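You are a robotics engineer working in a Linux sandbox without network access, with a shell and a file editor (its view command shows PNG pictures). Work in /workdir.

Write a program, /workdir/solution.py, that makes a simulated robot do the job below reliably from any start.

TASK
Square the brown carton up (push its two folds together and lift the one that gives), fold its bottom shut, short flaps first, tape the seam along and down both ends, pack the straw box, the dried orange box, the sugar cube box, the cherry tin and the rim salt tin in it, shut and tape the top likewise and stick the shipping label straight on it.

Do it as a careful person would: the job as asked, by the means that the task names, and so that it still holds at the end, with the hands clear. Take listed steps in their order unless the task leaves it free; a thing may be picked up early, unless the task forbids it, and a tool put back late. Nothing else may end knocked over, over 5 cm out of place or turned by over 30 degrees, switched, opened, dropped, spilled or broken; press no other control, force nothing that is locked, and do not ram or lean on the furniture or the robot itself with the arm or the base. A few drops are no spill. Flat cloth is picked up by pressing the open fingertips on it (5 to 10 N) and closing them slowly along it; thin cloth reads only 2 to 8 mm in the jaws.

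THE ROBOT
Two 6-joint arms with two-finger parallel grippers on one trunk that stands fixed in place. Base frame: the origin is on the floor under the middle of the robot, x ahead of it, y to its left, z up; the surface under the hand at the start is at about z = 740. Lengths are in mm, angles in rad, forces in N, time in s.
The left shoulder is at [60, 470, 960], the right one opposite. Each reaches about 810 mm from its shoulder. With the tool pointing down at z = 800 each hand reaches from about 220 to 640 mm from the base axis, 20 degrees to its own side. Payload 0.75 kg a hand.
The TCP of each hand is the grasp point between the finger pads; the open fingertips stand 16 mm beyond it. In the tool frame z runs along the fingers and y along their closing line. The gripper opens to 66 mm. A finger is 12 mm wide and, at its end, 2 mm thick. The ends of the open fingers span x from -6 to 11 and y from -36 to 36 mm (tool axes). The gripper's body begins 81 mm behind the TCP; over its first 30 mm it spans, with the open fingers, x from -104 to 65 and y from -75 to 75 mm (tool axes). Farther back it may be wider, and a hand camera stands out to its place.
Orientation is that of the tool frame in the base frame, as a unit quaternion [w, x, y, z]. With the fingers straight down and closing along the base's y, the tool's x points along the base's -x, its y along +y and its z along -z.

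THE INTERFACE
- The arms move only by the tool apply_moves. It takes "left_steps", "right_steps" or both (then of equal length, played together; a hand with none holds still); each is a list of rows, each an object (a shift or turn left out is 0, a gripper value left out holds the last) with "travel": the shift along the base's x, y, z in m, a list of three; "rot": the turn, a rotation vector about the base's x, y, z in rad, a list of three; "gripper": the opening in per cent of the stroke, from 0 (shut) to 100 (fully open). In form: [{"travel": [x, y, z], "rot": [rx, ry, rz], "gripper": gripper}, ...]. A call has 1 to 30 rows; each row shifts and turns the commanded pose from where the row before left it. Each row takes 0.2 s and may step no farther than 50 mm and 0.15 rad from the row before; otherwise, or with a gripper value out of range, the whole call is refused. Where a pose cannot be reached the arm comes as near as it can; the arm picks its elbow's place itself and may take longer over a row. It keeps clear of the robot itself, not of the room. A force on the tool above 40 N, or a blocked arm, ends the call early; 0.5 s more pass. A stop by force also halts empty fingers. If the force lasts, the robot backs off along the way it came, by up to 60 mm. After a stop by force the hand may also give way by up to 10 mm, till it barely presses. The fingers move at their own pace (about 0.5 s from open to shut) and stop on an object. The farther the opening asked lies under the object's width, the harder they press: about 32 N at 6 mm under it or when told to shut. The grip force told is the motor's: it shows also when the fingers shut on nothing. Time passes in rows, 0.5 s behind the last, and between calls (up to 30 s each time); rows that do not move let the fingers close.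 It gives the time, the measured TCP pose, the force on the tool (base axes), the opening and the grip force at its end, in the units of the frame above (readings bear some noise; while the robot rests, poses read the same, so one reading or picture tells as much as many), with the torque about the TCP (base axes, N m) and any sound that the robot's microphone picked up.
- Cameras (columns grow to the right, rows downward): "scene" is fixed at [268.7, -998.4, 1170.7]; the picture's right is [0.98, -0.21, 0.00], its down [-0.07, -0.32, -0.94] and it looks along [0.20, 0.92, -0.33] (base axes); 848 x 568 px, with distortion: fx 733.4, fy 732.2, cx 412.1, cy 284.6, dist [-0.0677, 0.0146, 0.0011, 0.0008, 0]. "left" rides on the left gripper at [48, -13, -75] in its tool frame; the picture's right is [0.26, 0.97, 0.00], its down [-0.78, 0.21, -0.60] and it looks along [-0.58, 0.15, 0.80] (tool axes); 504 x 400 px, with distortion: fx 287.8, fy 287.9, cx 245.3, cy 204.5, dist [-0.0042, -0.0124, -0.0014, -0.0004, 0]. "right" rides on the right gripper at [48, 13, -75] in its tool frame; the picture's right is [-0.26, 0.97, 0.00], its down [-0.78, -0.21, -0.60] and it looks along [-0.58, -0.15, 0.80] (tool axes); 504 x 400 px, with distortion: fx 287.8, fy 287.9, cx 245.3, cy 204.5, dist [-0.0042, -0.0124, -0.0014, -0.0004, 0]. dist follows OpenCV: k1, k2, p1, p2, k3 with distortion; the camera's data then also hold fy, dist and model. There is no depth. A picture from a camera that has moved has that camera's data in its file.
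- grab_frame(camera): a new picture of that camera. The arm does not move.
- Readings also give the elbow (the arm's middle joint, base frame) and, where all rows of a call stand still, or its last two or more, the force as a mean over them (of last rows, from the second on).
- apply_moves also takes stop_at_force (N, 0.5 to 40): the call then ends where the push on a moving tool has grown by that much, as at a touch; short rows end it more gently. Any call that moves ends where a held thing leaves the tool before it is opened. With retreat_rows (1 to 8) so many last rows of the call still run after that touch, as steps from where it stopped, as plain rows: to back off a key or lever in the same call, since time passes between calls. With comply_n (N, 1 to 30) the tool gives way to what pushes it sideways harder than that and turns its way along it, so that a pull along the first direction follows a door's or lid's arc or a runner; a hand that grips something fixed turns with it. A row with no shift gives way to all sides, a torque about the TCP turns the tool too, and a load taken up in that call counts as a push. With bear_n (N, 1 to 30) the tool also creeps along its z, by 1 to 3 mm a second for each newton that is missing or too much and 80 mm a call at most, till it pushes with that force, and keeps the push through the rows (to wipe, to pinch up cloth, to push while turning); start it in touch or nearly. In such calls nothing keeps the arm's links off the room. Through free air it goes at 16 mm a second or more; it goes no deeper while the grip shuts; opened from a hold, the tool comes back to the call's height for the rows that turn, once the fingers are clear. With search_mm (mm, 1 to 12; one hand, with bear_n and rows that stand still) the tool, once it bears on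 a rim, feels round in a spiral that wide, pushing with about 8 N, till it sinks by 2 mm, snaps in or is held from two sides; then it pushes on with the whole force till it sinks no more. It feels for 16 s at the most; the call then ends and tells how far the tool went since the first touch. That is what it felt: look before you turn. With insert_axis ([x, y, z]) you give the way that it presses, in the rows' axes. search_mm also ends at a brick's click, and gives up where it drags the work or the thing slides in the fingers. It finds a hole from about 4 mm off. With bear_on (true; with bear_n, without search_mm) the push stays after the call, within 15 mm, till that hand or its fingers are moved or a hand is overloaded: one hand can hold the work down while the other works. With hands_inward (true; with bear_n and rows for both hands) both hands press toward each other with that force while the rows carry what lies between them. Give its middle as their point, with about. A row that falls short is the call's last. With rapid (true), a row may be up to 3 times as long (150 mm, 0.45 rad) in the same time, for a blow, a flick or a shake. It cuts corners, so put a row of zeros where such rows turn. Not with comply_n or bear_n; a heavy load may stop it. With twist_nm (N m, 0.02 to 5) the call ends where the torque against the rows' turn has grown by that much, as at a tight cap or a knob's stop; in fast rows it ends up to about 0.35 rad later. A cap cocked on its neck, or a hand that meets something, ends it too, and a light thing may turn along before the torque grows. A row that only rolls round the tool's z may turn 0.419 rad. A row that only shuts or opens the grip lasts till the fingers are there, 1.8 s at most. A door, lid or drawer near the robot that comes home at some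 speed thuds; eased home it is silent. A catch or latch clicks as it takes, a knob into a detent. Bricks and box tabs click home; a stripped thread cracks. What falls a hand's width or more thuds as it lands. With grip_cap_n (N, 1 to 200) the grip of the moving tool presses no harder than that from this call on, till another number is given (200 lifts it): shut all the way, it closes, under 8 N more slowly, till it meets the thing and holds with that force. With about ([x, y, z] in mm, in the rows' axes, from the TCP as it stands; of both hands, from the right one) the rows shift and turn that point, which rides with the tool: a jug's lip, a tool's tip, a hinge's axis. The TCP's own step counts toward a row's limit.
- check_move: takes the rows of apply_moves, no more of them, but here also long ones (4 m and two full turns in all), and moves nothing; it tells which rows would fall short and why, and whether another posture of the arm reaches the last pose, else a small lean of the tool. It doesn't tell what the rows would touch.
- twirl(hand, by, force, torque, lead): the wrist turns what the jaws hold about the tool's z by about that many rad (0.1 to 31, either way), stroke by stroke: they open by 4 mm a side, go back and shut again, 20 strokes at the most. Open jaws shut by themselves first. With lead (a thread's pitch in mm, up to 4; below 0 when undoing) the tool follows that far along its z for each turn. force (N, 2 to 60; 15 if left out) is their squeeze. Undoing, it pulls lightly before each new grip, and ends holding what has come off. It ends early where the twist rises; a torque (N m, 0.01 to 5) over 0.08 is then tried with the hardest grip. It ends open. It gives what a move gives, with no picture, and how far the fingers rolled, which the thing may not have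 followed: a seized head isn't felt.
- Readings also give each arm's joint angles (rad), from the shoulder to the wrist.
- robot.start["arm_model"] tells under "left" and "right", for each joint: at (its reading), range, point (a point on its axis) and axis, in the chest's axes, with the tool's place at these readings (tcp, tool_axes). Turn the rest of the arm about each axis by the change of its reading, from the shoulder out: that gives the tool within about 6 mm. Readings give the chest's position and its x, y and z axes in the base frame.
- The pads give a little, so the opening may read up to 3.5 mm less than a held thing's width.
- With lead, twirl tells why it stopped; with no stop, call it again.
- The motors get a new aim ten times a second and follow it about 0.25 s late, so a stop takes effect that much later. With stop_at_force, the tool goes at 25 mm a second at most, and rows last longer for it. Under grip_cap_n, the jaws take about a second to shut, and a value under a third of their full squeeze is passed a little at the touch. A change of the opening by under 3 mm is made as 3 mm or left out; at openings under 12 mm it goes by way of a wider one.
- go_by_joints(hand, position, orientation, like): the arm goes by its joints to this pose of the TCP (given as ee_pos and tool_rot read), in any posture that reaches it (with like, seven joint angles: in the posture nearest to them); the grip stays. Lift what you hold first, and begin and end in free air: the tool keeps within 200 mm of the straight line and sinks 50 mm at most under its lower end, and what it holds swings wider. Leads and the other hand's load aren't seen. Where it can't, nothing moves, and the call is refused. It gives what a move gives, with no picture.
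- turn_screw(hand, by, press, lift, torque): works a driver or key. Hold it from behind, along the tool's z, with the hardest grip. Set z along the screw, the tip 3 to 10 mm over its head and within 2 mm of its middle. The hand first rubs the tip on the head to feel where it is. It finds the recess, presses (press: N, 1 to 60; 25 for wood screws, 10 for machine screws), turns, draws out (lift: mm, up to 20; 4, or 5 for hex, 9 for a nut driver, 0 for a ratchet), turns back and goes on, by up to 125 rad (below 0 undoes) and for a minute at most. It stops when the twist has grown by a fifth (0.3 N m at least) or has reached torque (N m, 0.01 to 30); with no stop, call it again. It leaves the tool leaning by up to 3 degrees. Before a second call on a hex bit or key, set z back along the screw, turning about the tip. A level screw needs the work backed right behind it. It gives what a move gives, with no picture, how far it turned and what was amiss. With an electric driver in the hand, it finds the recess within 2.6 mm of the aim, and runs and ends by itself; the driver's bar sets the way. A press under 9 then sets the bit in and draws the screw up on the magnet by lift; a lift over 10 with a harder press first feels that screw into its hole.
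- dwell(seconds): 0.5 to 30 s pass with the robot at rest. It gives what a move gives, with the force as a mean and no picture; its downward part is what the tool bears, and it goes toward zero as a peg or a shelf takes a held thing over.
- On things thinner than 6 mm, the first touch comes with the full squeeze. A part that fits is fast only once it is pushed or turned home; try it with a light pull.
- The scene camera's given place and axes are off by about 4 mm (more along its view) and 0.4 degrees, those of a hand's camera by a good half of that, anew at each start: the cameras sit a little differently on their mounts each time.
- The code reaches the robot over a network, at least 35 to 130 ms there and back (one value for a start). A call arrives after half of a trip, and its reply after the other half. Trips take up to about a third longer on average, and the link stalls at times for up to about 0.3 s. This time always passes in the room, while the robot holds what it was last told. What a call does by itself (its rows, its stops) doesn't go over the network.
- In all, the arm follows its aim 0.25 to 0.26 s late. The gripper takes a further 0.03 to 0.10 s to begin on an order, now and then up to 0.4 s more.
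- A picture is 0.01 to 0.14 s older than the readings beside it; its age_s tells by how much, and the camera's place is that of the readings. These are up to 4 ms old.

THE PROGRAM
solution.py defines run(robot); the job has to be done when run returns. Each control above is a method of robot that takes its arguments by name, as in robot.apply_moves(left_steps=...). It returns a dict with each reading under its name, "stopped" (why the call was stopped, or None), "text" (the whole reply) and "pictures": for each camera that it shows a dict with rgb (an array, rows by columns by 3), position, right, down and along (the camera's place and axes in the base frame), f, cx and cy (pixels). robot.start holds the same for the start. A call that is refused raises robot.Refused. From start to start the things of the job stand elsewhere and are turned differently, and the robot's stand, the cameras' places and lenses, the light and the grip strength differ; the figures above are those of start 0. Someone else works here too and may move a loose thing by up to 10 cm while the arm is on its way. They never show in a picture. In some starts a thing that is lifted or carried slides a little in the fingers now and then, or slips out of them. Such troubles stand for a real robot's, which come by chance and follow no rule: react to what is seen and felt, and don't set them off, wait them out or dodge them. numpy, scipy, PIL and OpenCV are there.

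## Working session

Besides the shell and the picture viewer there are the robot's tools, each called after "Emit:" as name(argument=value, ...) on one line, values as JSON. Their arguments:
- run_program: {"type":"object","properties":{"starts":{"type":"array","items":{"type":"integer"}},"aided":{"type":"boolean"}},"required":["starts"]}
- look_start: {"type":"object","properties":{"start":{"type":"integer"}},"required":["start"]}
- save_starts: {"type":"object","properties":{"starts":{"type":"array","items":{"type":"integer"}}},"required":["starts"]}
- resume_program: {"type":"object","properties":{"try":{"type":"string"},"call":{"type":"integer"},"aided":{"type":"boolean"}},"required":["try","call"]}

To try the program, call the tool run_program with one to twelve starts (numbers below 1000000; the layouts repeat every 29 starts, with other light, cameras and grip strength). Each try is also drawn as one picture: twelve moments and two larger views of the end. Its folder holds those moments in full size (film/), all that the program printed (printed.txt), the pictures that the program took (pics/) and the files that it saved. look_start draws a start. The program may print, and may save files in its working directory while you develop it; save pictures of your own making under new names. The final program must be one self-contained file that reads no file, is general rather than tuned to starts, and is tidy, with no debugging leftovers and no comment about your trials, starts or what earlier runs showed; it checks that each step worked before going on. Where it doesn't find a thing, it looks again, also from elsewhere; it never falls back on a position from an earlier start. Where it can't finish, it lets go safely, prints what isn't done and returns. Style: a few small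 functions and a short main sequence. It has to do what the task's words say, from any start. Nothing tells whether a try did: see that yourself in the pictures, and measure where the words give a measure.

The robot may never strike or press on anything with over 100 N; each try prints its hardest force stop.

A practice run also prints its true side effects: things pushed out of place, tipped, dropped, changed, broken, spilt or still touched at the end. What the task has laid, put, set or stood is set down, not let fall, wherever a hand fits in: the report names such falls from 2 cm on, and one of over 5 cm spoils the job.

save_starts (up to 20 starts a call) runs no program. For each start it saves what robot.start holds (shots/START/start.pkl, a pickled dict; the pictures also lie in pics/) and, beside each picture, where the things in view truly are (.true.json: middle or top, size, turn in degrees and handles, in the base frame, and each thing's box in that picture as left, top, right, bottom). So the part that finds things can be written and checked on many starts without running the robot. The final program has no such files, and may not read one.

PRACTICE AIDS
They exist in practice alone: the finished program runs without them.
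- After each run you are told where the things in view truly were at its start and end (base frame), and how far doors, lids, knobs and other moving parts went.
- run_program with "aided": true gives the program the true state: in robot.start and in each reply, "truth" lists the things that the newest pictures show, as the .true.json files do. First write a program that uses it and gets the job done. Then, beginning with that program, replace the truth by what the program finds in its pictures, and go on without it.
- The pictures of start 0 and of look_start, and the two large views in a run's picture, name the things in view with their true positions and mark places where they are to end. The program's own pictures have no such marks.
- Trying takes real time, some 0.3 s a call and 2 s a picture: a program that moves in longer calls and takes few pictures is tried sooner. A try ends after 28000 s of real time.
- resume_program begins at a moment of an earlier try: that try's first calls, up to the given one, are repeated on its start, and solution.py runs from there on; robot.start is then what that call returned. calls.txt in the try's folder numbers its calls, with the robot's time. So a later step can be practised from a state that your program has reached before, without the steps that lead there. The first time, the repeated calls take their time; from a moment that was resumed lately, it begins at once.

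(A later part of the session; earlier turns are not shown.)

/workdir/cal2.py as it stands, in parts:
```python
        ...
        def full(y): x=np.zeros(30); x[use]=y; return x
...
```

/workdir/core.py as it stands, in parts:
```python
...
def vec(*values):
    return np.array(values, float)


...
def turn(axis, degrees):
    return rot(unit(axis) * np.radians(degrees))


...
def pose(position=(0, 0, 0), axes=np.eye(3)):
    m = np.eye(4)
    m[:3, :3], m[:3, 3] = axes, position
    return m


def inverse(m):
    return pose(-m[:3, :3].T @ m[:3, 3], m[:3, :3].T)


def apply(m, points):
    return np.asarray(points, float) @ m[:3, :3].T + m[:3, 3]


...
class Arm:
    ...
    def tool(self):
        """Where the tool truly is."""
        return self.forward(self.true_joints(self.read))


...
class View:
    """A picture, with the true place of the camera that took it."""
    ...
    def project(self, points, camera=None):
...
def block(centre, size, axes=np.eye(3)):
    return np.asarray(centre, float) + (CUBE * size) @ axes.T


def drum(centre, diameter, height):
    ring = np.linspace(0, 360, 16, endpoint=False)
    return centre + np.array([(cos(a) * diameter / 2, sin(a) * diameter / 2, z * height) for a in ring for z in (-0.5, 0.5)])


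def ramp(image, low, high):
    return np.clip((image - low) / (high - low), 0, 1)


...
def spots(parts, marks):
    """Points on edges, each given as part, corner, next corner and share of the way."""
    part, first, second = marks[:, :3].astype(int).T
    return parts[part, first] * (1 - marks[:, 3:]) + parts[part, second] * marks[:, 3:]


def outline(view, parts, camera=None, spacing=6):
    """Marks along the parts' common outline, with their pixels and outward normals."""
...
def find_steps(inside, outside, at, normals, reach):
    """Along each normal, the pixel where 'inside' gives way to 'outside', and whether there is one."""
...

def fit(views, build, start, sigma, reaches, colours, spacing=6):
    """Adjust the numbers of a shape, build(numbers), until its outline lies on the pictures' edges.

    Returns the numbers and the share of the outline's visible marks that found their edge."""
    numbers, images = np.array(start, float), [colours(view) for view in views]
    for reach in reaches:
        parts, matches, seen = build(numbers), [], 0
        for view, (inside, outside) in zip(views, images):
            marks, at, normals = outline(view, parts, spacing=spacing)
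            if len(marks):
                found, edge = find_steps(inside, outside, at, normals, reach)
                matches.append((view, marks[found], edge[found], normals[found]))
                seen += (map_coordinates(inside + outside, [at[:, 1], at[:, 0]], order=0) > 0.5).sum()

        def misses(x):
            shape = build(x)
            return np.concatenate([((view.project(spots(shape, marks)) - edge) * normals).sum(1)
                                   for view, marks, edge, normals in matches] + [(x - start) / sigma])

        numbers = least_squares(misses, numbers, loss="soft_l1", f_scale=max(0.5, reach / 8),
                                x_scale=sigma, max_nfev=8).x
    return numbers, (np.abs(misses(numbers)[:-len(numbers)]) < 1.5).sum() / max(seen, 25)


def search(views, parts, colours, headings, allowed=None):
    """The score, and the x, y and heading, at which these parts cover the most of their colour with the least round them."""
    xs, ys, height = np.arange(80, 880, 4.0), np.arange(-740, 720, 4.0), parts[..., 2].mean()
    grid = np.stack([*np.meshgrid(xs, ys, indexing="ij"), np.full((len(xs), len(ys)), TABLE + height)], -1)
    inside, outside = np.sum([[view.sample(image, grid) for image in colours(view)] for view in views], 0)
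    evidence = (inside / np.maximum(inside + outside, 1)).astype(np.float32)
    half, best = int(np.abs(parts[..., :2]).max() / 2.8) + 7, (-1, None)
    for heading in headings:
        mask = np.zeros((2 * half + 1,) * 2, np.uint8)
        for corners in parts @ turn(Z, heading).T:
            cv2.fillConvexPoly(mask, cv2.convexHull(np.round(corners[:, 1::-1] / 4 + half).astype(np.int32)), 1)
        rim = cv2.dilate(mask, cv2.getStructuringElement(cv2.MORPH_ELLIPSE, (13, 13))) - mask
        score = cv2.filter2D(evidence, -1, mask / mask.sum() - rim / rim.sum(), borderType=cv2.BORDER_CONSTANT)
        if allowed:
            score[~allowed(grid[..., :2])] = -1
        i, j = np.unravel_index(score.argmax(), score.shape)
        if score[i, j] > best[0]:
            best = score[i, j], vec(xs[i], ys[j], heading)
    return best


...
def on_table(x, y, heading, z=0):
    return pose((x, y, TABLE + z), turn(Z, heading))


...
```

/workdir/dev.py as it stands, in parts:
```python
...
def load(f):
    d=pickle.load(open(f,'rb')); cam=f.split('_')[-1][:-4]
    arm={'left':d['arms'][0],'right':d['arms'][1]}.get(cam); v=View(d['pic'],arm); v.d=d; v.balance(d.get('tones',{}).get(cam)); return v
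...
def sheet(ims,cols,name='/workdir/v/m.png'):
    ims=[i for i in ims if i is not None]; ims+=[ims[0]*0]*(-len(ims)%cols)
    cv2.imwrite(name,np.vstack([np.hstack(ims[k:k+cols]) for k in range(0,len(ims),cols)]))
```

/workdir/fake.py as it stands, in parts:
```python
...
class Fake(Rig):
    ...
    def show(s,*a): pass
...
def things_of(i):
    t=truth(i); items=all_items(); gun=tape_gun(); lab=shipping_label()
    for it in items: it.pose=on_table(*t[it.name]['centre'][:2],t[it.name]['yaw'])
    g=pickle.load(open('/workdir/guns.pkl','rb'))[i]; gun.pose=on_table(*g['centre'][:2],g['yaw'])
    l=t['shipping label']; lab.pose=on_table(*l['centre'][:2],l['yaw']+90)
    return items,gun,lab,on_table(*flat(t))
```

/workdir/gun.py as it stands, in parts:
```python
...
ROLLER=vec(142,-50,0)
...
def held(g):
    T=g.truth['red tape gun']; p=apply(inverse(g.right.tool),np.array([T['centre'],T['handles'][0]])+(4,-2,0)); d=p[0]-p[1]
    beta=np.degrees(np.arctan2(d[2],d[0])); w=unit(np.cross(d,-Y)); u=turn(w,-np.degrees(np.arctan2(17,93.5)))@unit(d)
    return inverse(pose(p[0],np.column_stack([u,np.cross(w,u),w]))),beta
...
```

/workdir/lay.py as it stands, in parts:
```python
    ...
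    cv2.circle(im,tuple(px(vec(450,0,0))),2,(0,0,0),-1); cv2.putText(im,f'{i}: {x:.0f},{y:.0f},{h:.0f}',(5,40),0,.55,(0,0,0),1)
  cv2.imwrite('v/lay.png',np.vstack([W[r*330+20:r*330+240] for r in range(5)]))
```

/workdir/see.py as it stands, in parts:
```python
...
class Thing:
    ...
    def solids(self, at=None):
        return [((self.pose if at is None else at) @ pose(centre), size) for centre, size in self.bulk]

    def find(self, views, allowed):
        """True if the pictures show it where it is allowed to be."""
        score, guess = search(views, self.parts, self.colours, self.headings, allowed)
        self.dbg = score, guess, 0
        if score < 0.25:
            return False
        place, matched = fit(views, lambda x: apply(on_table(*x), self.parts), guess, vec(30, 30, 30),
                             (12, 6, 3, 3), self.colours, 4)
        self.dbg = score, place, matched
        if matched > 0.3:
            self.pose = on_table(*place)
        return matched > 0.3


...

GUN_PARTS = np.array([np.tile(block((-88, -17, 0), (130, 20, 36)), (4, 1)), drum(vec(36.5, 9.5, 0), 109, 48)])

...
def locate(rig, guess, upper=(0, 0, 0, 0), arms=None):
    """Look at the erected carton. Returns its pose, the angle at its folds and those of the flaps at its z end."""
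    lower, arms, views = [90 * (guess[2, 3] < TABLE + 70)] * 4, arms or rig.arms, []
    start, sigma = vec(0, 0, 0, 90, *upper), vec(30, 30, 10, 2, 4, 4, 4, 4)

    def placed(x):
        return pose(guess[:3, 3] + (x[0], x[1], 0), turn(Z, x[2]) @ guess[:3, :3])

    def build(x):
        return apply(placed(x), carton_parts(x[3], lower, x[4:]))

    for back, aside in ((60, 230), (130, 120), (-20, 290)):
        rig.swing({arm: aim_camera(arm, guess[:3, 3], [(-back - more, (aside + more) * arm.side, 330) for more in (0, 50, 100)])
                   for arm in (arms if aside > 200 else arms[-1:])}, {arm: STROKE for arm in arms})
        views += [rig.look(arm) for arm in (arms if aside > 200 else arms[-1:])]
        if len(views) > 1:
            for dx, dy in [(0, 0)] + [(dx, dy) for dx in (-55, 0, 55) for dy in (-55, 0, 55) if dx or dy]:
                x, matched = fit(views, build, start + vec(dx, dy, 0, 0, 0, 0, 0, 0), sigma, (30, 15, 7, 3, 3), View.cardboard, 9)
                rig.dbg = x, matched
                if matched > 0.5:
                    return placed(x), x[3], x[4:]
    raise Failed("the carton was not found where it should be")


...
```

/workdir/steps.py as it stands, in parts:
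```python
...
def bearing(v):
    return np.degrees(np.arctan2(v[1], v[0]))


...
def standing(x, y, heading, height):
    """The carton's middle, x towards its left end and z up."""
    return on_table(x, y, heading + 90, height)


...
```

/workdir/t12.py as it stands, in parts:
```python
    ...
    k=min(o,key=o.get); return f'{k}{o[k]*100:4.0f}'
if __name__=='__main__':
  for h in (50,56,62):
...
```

```bash
cd /workdir && cat p4.py; grep -h "beta" runs/082_start0/printed.txt runs/083_start0/printed.txt runs/080_start0/printed.txt | cut -c1-170; ls runs/082_start0 runs/083_start0
```

```text
from gun import *
import glob
ims=[]
for f in ['runs/082_start0/p_163_right.pkl','runs/080_start0/p_165_right.pkl','runs/080_start0/p_189_right.pkl','runs/077_start0/p_165_right.pkl','runs/077_start0/p_190_right.pkl','runs/067_start0/p_175_right.pkl']:
    v=load(f); T={t['name']:t for t in v.d['truth']}['red tape gun']
    class G: pass
    g=G(); g.truth={'red tape gun':T}; g.right=v.arm; H,b=held(g); print(np.round(H[:3,3],1),round(b,1))
    im=v.rgb[:,:,::-1].copy(); P=apply(v.tool@inverse(H),GUN_PARTS); m,at,n=outline(v,P,spacing=6)
    for p in at: cv2.circle(im,tuple(np.round(p).astype(int).tolist()),1,(0,255,0),-1)
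    ims.append(im)
sheet(ims,3)
#157 gripped gun [514.0, -366.0, 769.0] 1.0 1 740.0 grip at [-46.3 -15.1  -0.5] beta 12.0 w 24.8 F 12.4 e [-2.  1.  2.] [-0.11  0.52 -2.62] 
#159 tight gun [547.0, -377.0, 837.0] -6.0 28 736.0 grip at [-51.5 -14.6  -3.2] beta 39.4 w 22.2 F 30.8 e [-1.  2.  0.] [-0.04  0.81 -2.74] 
#160 lifted gun [532.0, -374.0, 938.0] -7.0 59 790.0 grip at [-51.9 -16.2  -3. ] beta 45.5 w 21.8 F 28.8 e [-1.  3.  1.] [ 0.14  1.75 -2.86] 
#162 hanging gun [409.0, -428.0, 1028.0] 56.0 96 872.0 grip at [-53.6 -15.9  -4. ] beta 45.5 w 21.8 F 29.3 e [-1. -2.  2.] [ 0.94  1.27 -1.56] 
#165 to [-152   55   10] beta 46 roller -152 50 across -1 psi 10 F 8 -9 e [1. 2. 4.] #165  =
#167 to [-136   55   10] beta 45 roller -135 57 across 0 psi 10 F -8 -1 e [-0. -1. -3.] #167  =
#168 to [-136   55   10] beta 45 roller -136 57 across -1 psi 12 F -11 -1 e [ 9. -4. -2.] #168  =
#169 to [-136    8   12] beta 46 roller -138 10 across -0 psi 16 F -6 -11 e [11. -3. -3.] #169  =
#170 to [-108  -15   16] beta 46 roller -109 -13 across -1 psi 16 F -5 3 e [ 1. -1. -2.] #170  =
#171 to [-108  -12   16] beta 46 roller -107 -11 across 1 psi 16 F -3 5 e [2. 1. 0.] #171  =
#172 to [-60 -12  20] beta 46 roller -67 -11 across 2 psi 21 F -4 6 e [-2.  1. -1.] #172  =
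#179 to [110 -12  52] beta 46 roller 100 -11 across 2 psi 56 F -9 -2 e [ 0.  1. -8.] #179  front [377.0, -120.0, 876.0] -33.0 90 in [423.0, -47.0, 921.0] -33.0 kB=90 fB=9
#180 to [137  16  55] beta 46 roller 140 17 across 1 psi 54 F 2 0 e [3. 3. 4.] #180  =
#181 to [136  16  55] beta 46 roller 136 27 across 1 psi 51 F 11 -1 e [-8. -1. -1.] #181  =
#182 to [136  68  55] beta 46 roller 137 74 across 0 psi 50 F 7 0 e [-9.  0.  6.] #182  front [377.0, -120.0, 876.0] -33.0 90 in [424.0, -47.0, 921.0] -33.0 kB=90 fB=90 f
#183 to [136  58  48] beta 47 roller 137 72 across -3 psi 42 F 12 -5 e [-14.  -2.  -1.] #183  =
#184 to [137  58  42] beta 45 roller 139 64 across -0 psi 36 F 14 -2 e [-12.  -1.   5.] #184  =
#185 to [139  58  36] beta 45 roller 144 61 across -1 psi 30 F 12 -0 e [-10.  -2.   7.] #185  =
#186 to [156 -35  38] beta 45 roller 170 -26 across 2 psi 33 F -4 -10 e [0. 1. 0.] #186  =
#189 back gun [533.0, -374.0, 944.0] -9.0 59 797.0 grip at [-53.9 -16.7  -3.5] beta 46.3 w 21.8 F 28.7 e [-2.  3.  8.] [ 0.13  1.75 -2.87] 
#190 nose down gun [554.0, -374.0, 843.0] -7.0 32 736.0 grip at [-54.6 -16.1  -3.6] beta 45.5 w 21.8 F 29.5 e [ 5.  5. 11.] [-0.06  0.8  -2.74] 
#192 lying gun [525.0, -372.0, 769.0] -6.0 1 740.0 grip at [-52.  -16.1   2.3] beta 12.9 w 22.6 F 14.7 e [2. 1. 3.] [-0.13  0.51 -2.62] 
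#194 let go gun [525.0, -373.0, 769.0] -6.0 0 740.0 grip at [-55.3 -17.5 142.6] beta 11.9 w 46.2 F 0.0 e [-2. -0. -0.] [-0.06  0.93 -2.69] 
#159 gripped gun [515.0, -365.0, 769.0] 1.0 0 740.0 grip at [-44.4 -14.8  -1.4] beta 12.3 w 24.4 F 11.8 e [1. 3. 1.] [-0.13  0.51 -2.6 ] 
#161 tight gun [546.0, -376.0, 837.0] -5.0 28 735.0 grip at [-49.5 -15.8  -3.5] beta 39.5 w 22.6 F 30.6 e [-0.  1. -1.] [-0.06  0.81 -2.72] 
#162 lifted gun [530.0, -374.0, 940.0] -8.0 61 790.0 grip at [-49.4 -16.2  -3.4] beta 46.8 w 21.8 F 28.4 e [-1.  3.  1.] [ 0.14  1.76 -2.85] 
#164 hanging gun [411.0, -427.0, 1030.0] 55.0 97 874.0 grip at [-51.4 -15.8  -4.1] beta 47.2 w 21.8 F 28.4 e [ 0. -2.  1.] [ 0.94  1.27 -1.56] 
#167 to [-152   55   10] beta 47 roller -150 51 across 2 psi 10 F 7 -10 e [2. 2. 4.] #167  =
#171 to [-136   55   10] beta 47 roller -136 56 across 2 psi 10 F -9 -1 e [-1. -0. -2.] #171  =
#172 to [-136   55   10] beta 47 roller -137 57 across 2 psi 13 F -10 -3 e [ 9. -3. -3.] #172  =
#173 to [-136    8   12] beta 47 roller -136 6 across 0 psi 15 F -3 -11 e [10. -3.  1.] #173  =
#174 to [-108  -15   16] beta 47 roller -107 -14 across 1 psi 16 F -5 3 e [ 1. -0. -1.] #174  =
#175 to [-108  -12   16] beta 47 roller -108 -11 across 4 psi 16 F -2 6 e [ 1.  2. -0.] #175  =
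#176 to [-60 -12  20] beta 47 roller -66 -11 across 5 psi 21 F -3 9 e [-1.  1. -2.] #176  =
#182 to [110 -12  52] beta 47 roller 105 -10 across 6 psi 54 F -9 -3 e [ 1.  1. -7.] #182  front [377.0, -120.0, 876.0] -33.0 90 in [424.0, -47.0, 921.0] -33.0 kB=90 fB=9
#183 to [137  16  55] beta 47 roller 141 18 across 2 psi 54 F 2 -1 e [3. 1. 1.] #183  =
#184 to [136  16  55] beta 48 roller 135 26 across 0 psi 52 F 6 -5 e [-7. -1. -2.] #184  =
#185 to [136  68  55] beta 48 roller 135 71 across 1 psi 51 F 7 1 e [-9. -1.  6.] #185  =
#186 to [138  68  36] beta 46 roller 147 67 across -0 psi 31 F 15 1 e [-4. -0.  9.] #186  front [378.0, -119.0, 876.0] -33.0 90 in [424.0, -46.0, 921.0] -33.0 kB=90 fB=90
#187 to [156 -35  38] beta 47 roller 169 -28 across 3 psi 33 F -9 -11 e [2. 2. 0.] #187  =
#191 back gun [530.0, -374.0, 945.0] -9.0 62 796.0 grip at [-52.1 -16.2  -4.1] beta 49.2 w 21.8 F 28.8 e [-2.  3.  9.] [ 0.13  1.75 -2.87] 
#192 nose down gun [550.0, -371.0, 846.0] -7.0 34 736.0 grip at [-52.5 -15.8  -3.2] beta 47.4 w 21.8 F 29.1 e [ 4.  7. 15.] [-0.05  0.81 -2.74] 
#194 lying gun [521.0, -371.0, 769.0] -6.0 0 740.0 grip at [-49.2 -15.5   2.5] beta 12.8 w 22.6 F 12.3 e [1. 2. 3.] [-0.13  0.51 -2.62] 
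#196 let go gun [521.0, -371.0, 769.0] -6.0 0 740.0 grip at [-50.8 -15.8 141.5] beta 12.2 w 45.5 F 0.0 e [-1.  1. -1.] [-0.05  0.92 -2.7 ] 
runs/082_start0:
calls.txt
film
film.png
load.pkl
marks.pkl
p_150_scene.pkl
p_150_scene.png
p_163_right.pkl
p_163_right.png
pics
printed.txt
solution.py

runs/083_start0:
calls.txt
film
film.png
load.pkl
marks.pkl
p_198_left.pkl
p_198_left.png
p_200_scene.pkl
p_200_scene.png
p_211_scene.pkl
p_211_scene.png
p_217_scene.pkl
p_217_scene.png
pics
printed.txt
solution.py
```

View /workdir/v/m.png

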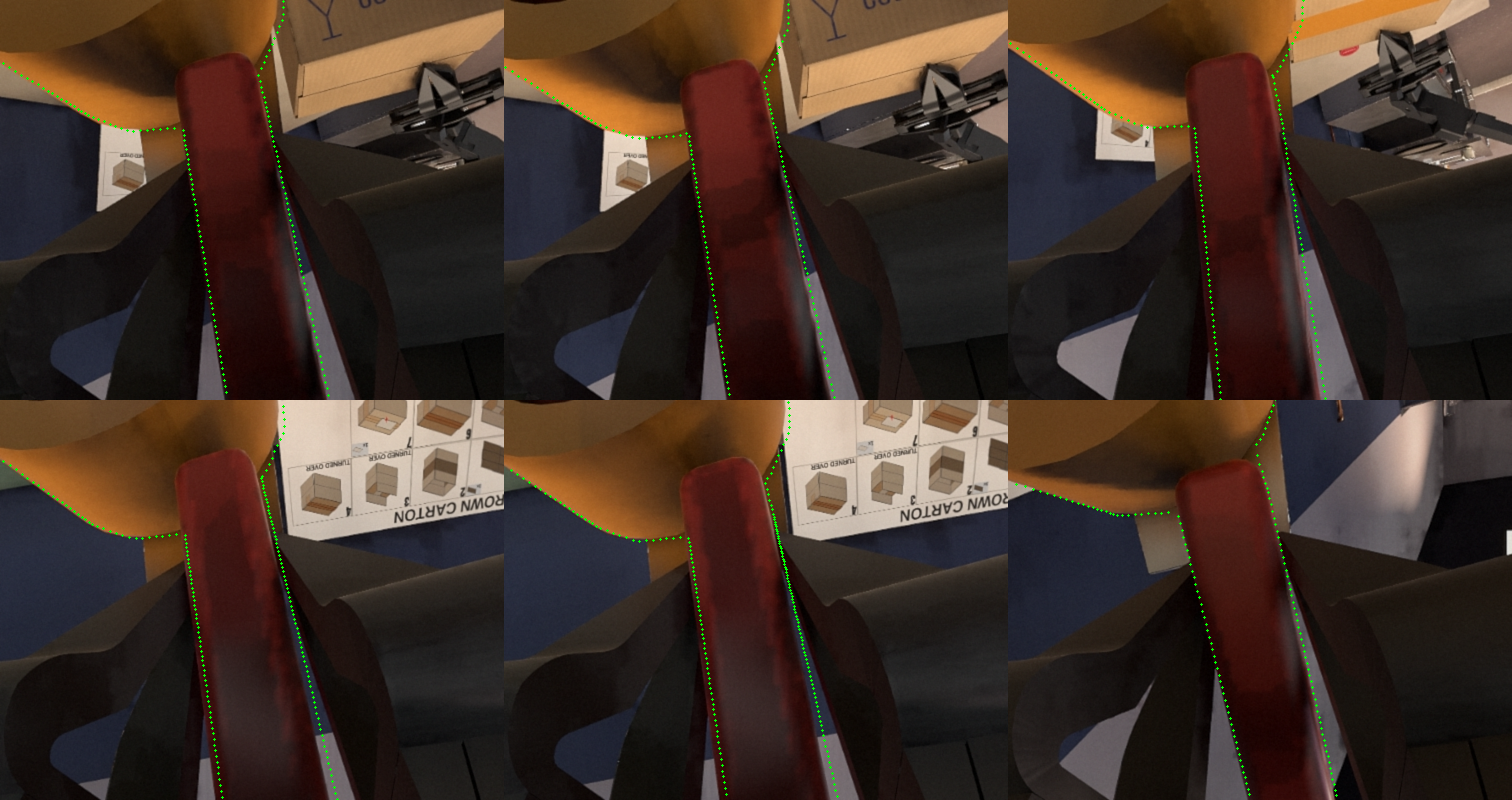

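```bash
cd /workdir && python - <<'E'
import re
s=open('core.py').read()
old=s[s.index('def fit(views, build'):s.index('def search(')]
new='''def fit(layers, build, start, sigma, reaches, spacing=6):
    """Adjust the numbers of a shape, build(numbers), until its outline lies on the pictures' edges.

    A layer is a view, its images of inside and outside, and which of the parts they show.
    Returns the numbers and the share of the outline's visible marks that found their edge."""
    numbers = np.array(start, float)
    for reach in reaches:
        parts, matches, seen = build(numbers), [], 0
        for view, (inside, outside), which in layers:
            marks, at, normals = outline(view, parts[which], spacing=spacing)
            if len(marks):
                found, edge = find_steps(inside, outside, at, normals, reach)
                matches.append((view, which, marks[found], edge[found], normals[found]))
                seen += (map_coordinates(inside + outside, [at[:, 1], at[:, 0]], order=0) > 0.5).sum()

        def misses(x):
            shape = build(x)
            return np.concatenate([((view.project(spots(shape[which], marks)) - edge) * normals).sum(1)
                                   for view, which, marks, edge, normals in matches] + [(x - start) / sigma])

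        numbers = least_squares(misses, numbers, loss="soft_l1", f_scale=max(0.5, reach / 8),
                                x_scale=sigma, max_nfev=8).x
    return numbers, (np.abs(misses(numbers)[:-len(numbers)]) < 1.5).sum() / max(seen, 25)


def layers(views, colours, which=slice(None)):
    return [(view, colours(view), which) for view in views]


'''
s=s.replace(old,new).replace('def fit(layers, build','def fit(pictures, build').replace('which in layers:','which in pictures:').replace('A layer is a view','Each picture is a view')
open('core.py','w').write(s)
s=open('see.py').read()
s=s.replace('''fit(views, lambda x: apply(on_table(*x), self.parts), guess, vec(30, 30, 30),
                             (12, 6, 3, 3), self.colours, 4)''','''fit(layers(views, self.colours), lambda x: apply(on_table(*x), self.parts), guess,
                             vec(30, 30, 30), (12, 6, 3, 3), 4)''')
s=s.replace('fit(views, build, start + vec(dx, dy, 0, 0, 0, 0, 0, 0), sigma, (30, 15, 7, 3, 3), View.cardboard, 9)','fit(layers(views, View.cardboard), build, start + vec(dx, dy, 0, 0, 0, 0, 0, 0), sigma, (30, 15, 7, 3, 3), 9)')
open('see.py','w').write(s)
E
cat > p5.py <<'E'
from gun import *
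import glob
F=['runs/082_start0/p_163_right.pkl','runs/080_start0/p_165_right.pkl','runs/080_start0/p_189_right.pkl','runs/077_start0/p_165_right.pkl','runs/077_start0/p_190_right.pkl','runs/067_start0/p_175_right.pkl']
v=load(F[0])
for n,p in dict(handle=(215,100),handle2=(250,300),handle3=(270,380),glare=(298,300),roll=(100,100),roll2=(150,80),roll3=(220,30),roll4=(100,20),carton=(350,70),finger=(170,250),fingr=(320,200),blue=(40,150),leaf=(110,150)).items():
    print(n,round(v.warm[p[1],p[0]],2),round(v.green[p[1],p[0]],2),round(v.bright[p[1],p[0]]))
v=load(F[3])
for n,p in dict(handle=(215,100),handle2=(250,300),handle3=(270,380),roll=(100,100),roll2=(150,80),roll3=(220,30),roll4=(100,20),finger=(170,250),fingr=(320,200)).items():
    print(n,round(v.warm[p[1],p[0]],2),round(v.green[p[1],p[0]],2),round(v.bright[p[1],p[0]]))
E
python p5.py
```

```text
handle 0.83 -0.43 98
handle2 0.56 -0.39 36
handle3 0.93 -0.52 27
glare -0.26 -0.1 59
roll 1.12 0.22 197
roll2 0.46 -0.04 48
roll3 0.81 0.12 90
roll4 0.76 0.16 96
carton 0.31 0.03 203
finger 0.19 0.01 20
fingr 0.08 -0.01 38
blue -0.65 -0.13 55
leaf -0.19 -0.02 211
handle 0.89 -0.44 86
handle2 -0.02 -0.16 54
handle3 0.17 -0.26 44
roll 1.04 0.15 159
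roll2 0.83 0.09 94
roll3 0.89 0.11 89
roll4 0.45 0.03 103
finger -0.23 -0.0 28
fingr 0.01 -0.03 48
```

```bash
cd /workdir && sed -i 's/ring = np.linspace(0, 360, 16, endpoint=False)/ring = np.linspace(0, 360, 32, endpoint=False)/' core.py && sed -i 's/(130, 20, 36)), (4, 1)), drum(vec(36.5, 9.5, 0), 109, 48)/(130, 20, 36)), (8, 1)), drum(vec(36.5, 9.5, 0), 108, 48)/' see.py && cat > p5.py <<'E'
from gun import *
import glob
F=['runs/082_start0/p_163_right.pkl','runs/080_start0/p_165_right.pkl','runs/080_start0/p_189_right.pkl','runs/077_start0/p_165_right.pkl','runs/077_start0/p_190_right.pkl','runs/067_start0/p_175_right.pkl']
def grip_of(x): return pose((x[0],-17+x[3],x[1]),turn(Z,x[4])@turn(Y,-x[2])@turn(X,180))
def red(v):
    i=ramp(-v.green,.12,.3); return i,1-i
def amber(v):
    i=ramp(v.warm+v.green,.55,.9); return i,1-i
ims=[]
for f in F:
    v=load(f); T={t['name']:t for t in v.d['truth']}['red tape gun']
    class G: pass
    g=G(); g.truth={'red tape gun':T}; g.right=v.arm; H,b=held(g); print('true',np.round(H[:3,3],1),round(b,1),'roller in hand',np.round(apply(inverse(H),ROLLER)))
    for hs in ((130,20,36),(128,19,35)):
      P=np.array([np.tile(block((-88,-17,0),hs),(8,1)),GUN_PARTS[1]])
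      build=lambda x: apply(v.tool@inverse(grip_of(x)),P)
      for b0 in (40,52):
        x,m=fit(layers([v],red,slice(0,1))+layers([v],amber,slice(1,2)),build,vec(-51,-3,b0,0,0),vec(8,4,10,1,1),(30,15,8,4,4),6)
        print('   ',hs,np.round(x,1),round(m,2),np.round(apply(inverse(grip_of(x)),ROLLER)-apply(inverse(H),ROLLER)))
    im=v.rgb[:,:,::-1].copy()
    for k,c in enumerate((red,amber)):
        m,at,n=outline(v,build(x)[k:k+1],spacing=6); fo,e=find_steps(*c(v),at,n,4)
        for p in e[fo]: cv2.circle(im,tuple(np.round(p).astype(int).tolist()),2,(255,0,0),-1)
        for p in at: cv2.circle(im,tuple(np.round(p).astype(int).tolist()),1,(0,255,0),-1)
    ims.append(im)
sheet(ims,3)
E
python p5.py
```

```text
true [-53.6 -15.9  -4. ] 45.5 roller in hand [140.  34. 137.]
    (130, 20, 36) [-53.6  -1.8  46.1   0.   -0. ] 0.37 [-3. -1.  3.]
    (130, 20, 36) [-53.6  -1.8  46.2   0.1  -0. ] 0.38 [-3. -1.  3.]
    (128, 19, 35) [-52.6  -5.1  45.7   0.6   0.2] 0.39 [-1.  0. -1.]
    (128, 19, 35) [-52.6  -5.   45.8   0.6   0.2] 0.4 [-1.  0. -1.]
true [-51.4 -15.8  -4.1] 47.2 roller in hand [135.  33. 139.]
    (130, 20, 36) [-51.3  -2.1  47.4  -0.1  -0.2] 0.38 [-2. -1.  2.]
    (130, 20, 36) [-51.3  -2.   47.3  -0.1  -0.2] 0.38 [-2. -1.  2.]
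    (128, 19, 35) [-50.1  -5.4  46.7   0.5   0.1] 0.41 [ 1.  1. -3.]
    (128, 19, 35) [-50.1  -5.5  46.7   0.5   0.1] 0.4 [ 1.  1. -3.]
true [-53.  -16.4  -4.6] 47.3 roller in hand [134.  44. 139.]
    (130, 20, 36) [-52.4  -3.4  48.   -1.1   3.1] 0.38 [-3. -1.  2.]
    (130, 20, 36) [-52.2  -3.6  48.6  -1.    3.1] 0.36 [-5. -1.  3.]
    (128, 19, 35) [-51.2  -6.7  47.4  -0.5   3.5] 0.35 [-0.  1. -3.]
    (128, 19, 35) [-51.2  -6.6  47.4  -0.5   3.5] 0.36 [-0.  0. -3.]
true [-53.1 -15.5  -6.5] 51.6 roller in hand [127.  30. 149.]
    (130, 20, 36) [-53.5  -3.7  53.1  -0.2  -0.8] 0.47 [-6. -0.  5.]
    (130, 20, 36) [-53.5  -3.7  53.   -0.2  -0.8] 0.44 [-6. -0.  5.]
    (128, 19, 35) [-52.3  -6.9  52.7   0.4  -0.6] 0.4 [-3.  1.  1.]
    (128, 19, 35) [-52.3  -6.9  52.7   0.4  -0.6] 0.41 [-3.  1.  1.]
true [-50.9 -16.6  -6.1] 50.0 roller in hand [129.  31. 144.]
    (130, 20, 36) [-50.5  -3.6  50.3  -1.2   0.2] 0.42 [-3.  2.  1.]
    (130, 20, 36) [-50.5  -3.6  50.3  -1.2   0.2] 0.42 [-3.  2.  2.]
    (128, 19, 35) [-49.1  -7.1  49.6  -0.5   0.5] 0.42 [-0.  3. -3.]
    (128, 19, 35) [-49.2  -7.1  49.6  -0.5   0.5] 0.42 [-0.  3. -3.]
true [-50.  -17.   -4.1] 30.9 roller in hand [167.  31.  95.]
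    (130, 20, 36) [-49.9  -2.5  30.1  -0.5   0.5] 0.48 [-0.  3. -1.]
    (130, 20, 36) [-49.9  -2.5  30.1  -0.4   0.5] 0.49 [-0.  3. -1.]
    (128, 19, 35) [-49.6  -6.4  30.1   0.2   0.4] 0.51 [ 2.  3. -5.]
    (128, 19, 35) [-49.6  -6.4  30.1   0.2   0.4] 0.49 [ 2.  3. -5.]
```

View /workdir/v/m.png

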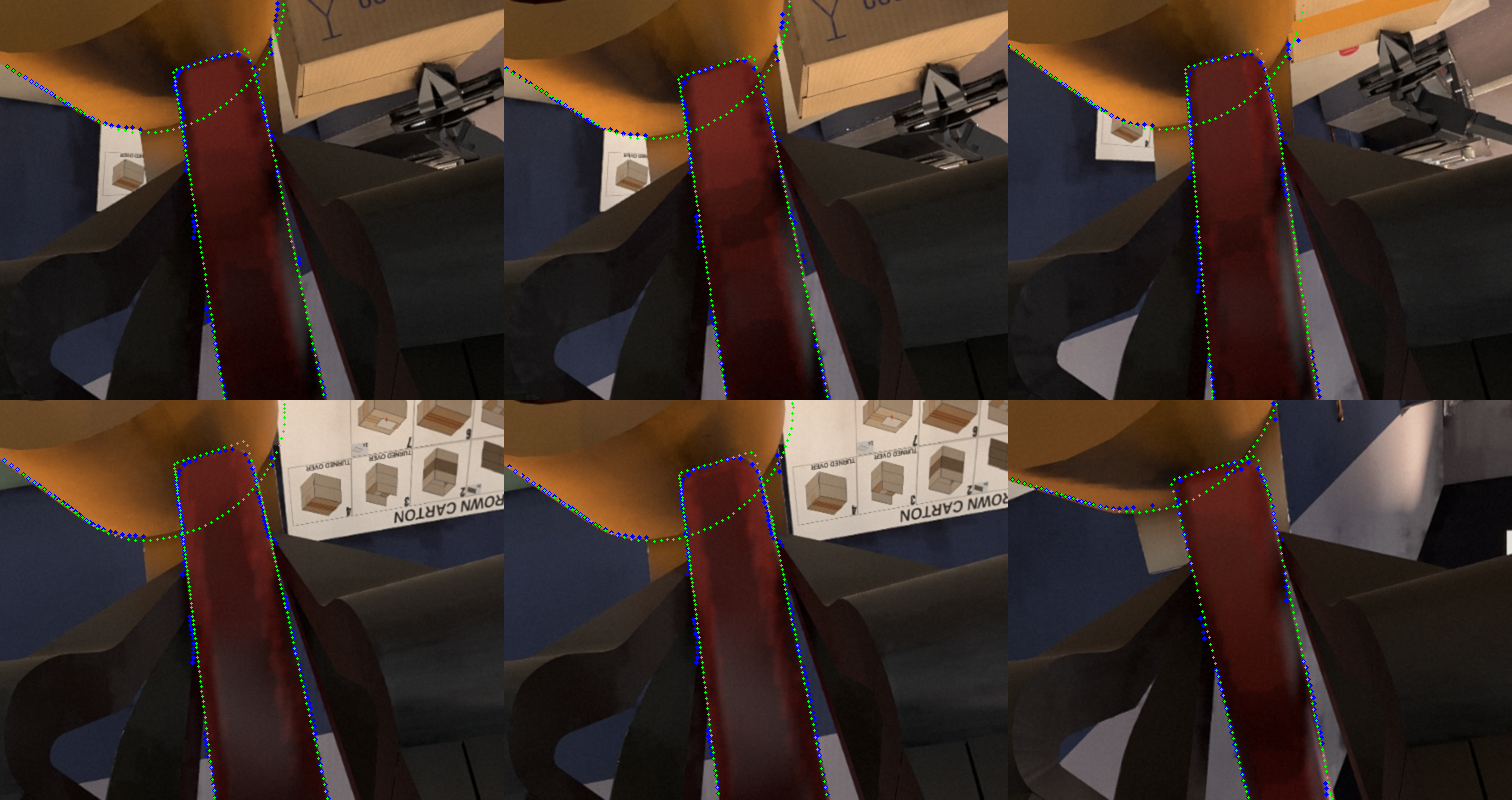

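```bash
cd /workdir
cat > lay2.py <<'E'
from fake import *
def draw(cells,name='v/lay.png',cols=6,S=4.0):
    w,h=330,200; W=np.full((h*((len(cells)+cols-1)//cols),cols*w,3),255,np.uint8)
    for n,(title,shapes) in enumerate(cells):
        im=W[(n//cols)*h:(n//cols+1)*h,(n%cols)*w:(n%cols+1)*w]
        px=lambda p:np.round(np.stack([165-p[...,1]/S,h-8-(p[...,0]-160)/S],-1)).astype(np.int32)
        for M,size,col in shapes:
            a,b=size[:2]; cv2.polylines(im,[px(apply(M,[(-a/2,-b/2,0),(a/2,-b/2,0),(a/2,b/2,0),(-a/2,b/2,0)]))],True,col,1)
        cv2.circle(im,tuple(px(vec(410,-50,0)).tolist()),2,(0,0,0),-1); cv2.putText(im,title,(5,16),0,.5,(0,0,0),1); cv2.rectangle(im,(0,0),(w,h),(200,200,200))
    cv2.imwrite(name,W)
if __name__=='__main__':
    C=[]
    for i in range(29):
        items,gun,lab,F=things_of(i)
        print(i,np.round(F[:2,3]),round(bearing(F[:3,0])),'gun',np.round(gun.pose[:2,3]),round(bearing(gun.pose[:3,0])),'label',np.round(lab.pose[:2,3]),round(bearing(lab.pose[:3,0]))) if (bearing:=lambda v:np.degrees(np.arctan2(v[1],v[0]))) else 0
        C.append((str(i),[(F,(274,410),(0,90,160)),(standing(410,-50,60,0) if 0 else on_table(410,-55,150),(248,178),(0,200,200))]+[(*s,(0,130,0)) for it in items for s in it.solids()]+[(*s,(0,0,255)) for s in gun.solids()]+[(*s,(200,0,0)) for s in lab.solids()]))
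    draw(C)
E
python lay2.py
```

```text
0 [475. -50.] 0 gun [ 520. -372.] 8 label [ 565. -505.] 0
1 [458.  40.] 5 gun [ 598. -224.] 1 label [ 454. -432.] 2
2 [475.   0.] 0 gun [ 515. -309.] 8 label [ 565. -455.] 0
3 [425.   0.] 0 gun [ 477. -300.] 5 label [ 515. -455.] 0
4 [466. -99.] 2 gun [ 620. -344.] 1 label [ 603. -524.] -19
5 [378.  64.] 15 gun [ 502. -225.] -4 label [ 615. -415.] -13
6 [ 421. -137.] 13 gun [ 535. -384.] -4 label [ 442. -594.] 34
7 [375.   0.] 0 gun [ 412. -307.] -1 label [ 465. -455.] 0
8 [425.   0.] 0 gun [ 478. -329.] -5 label [ 515. -455.] 0
9 [525. 100.] 0 gun [ 572. -217.] -5 label [ 615. -355.] 0
10 [425.   0.] 0 gun [ 480. -339.] -4 label [ 515. -455.] 0
11 [396. -64.] 27 gun [ 460. -327.] 5 label [ 564. -554.] 32
12 [ 461. -132.] -15 gun [ 545. -430.] -8 label [ 386. -570.] -25
13 [443. -10.] 16 gun [ 546. -356.] -9 label [ 470. -509.] -7
14 [475. -50.] 0 gun [ 521. -394.] 5 label [ 565. -505.] 0
15 [475. -50.] 0 gun [ 523. -360.] 6 label [ 565. -505.] 0
16 [391. -27.] -3 gun [ 473. -301.] 3 label [ 390. -481.] -34
17 [422.  30.] -18 gun [ 521. -253.] -18 label [ 478. -448.] 8
18 [475. -50.] 0 gun [ 513. -351.] -8 label [ 565. -505.] 0
19 [ 375. -100.] 0 gun [ 422. -417.] 6 label [ 465. -555.] 0
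20 [475. -50.] 0 gun [ 514. -364.] 7 label [ 565. -505.] 0
21 [404. -31.] 0 gun [ 517. -278.] -13 label [ 502. -482.] -26
22 [383. -20.] -1 gun [ 471. -299.] 12 label [ 553. -491.] 5
23 [434. -36.] 10 gun [ 526. -333.] -8 label [ 407. -463.] -18
24 [397.  30.] 3 gun [ 438. -246.] 17 label [ 411. -461.] 29
25 [435.  43.] 15 gun [ 572. -259.] -6 label [ 557. -450.] 9
26 [384. -67.] -14 gun [ 506. -348.] -2 label [ 538. -546.] 33
27 [425.   0.] 0 gun [ 470. -298.] 5 label [ 515. -455.] 0
28 [385. -13.] 7 gun [ 424. -312.] -7 label [ 496. -475.] -28
```

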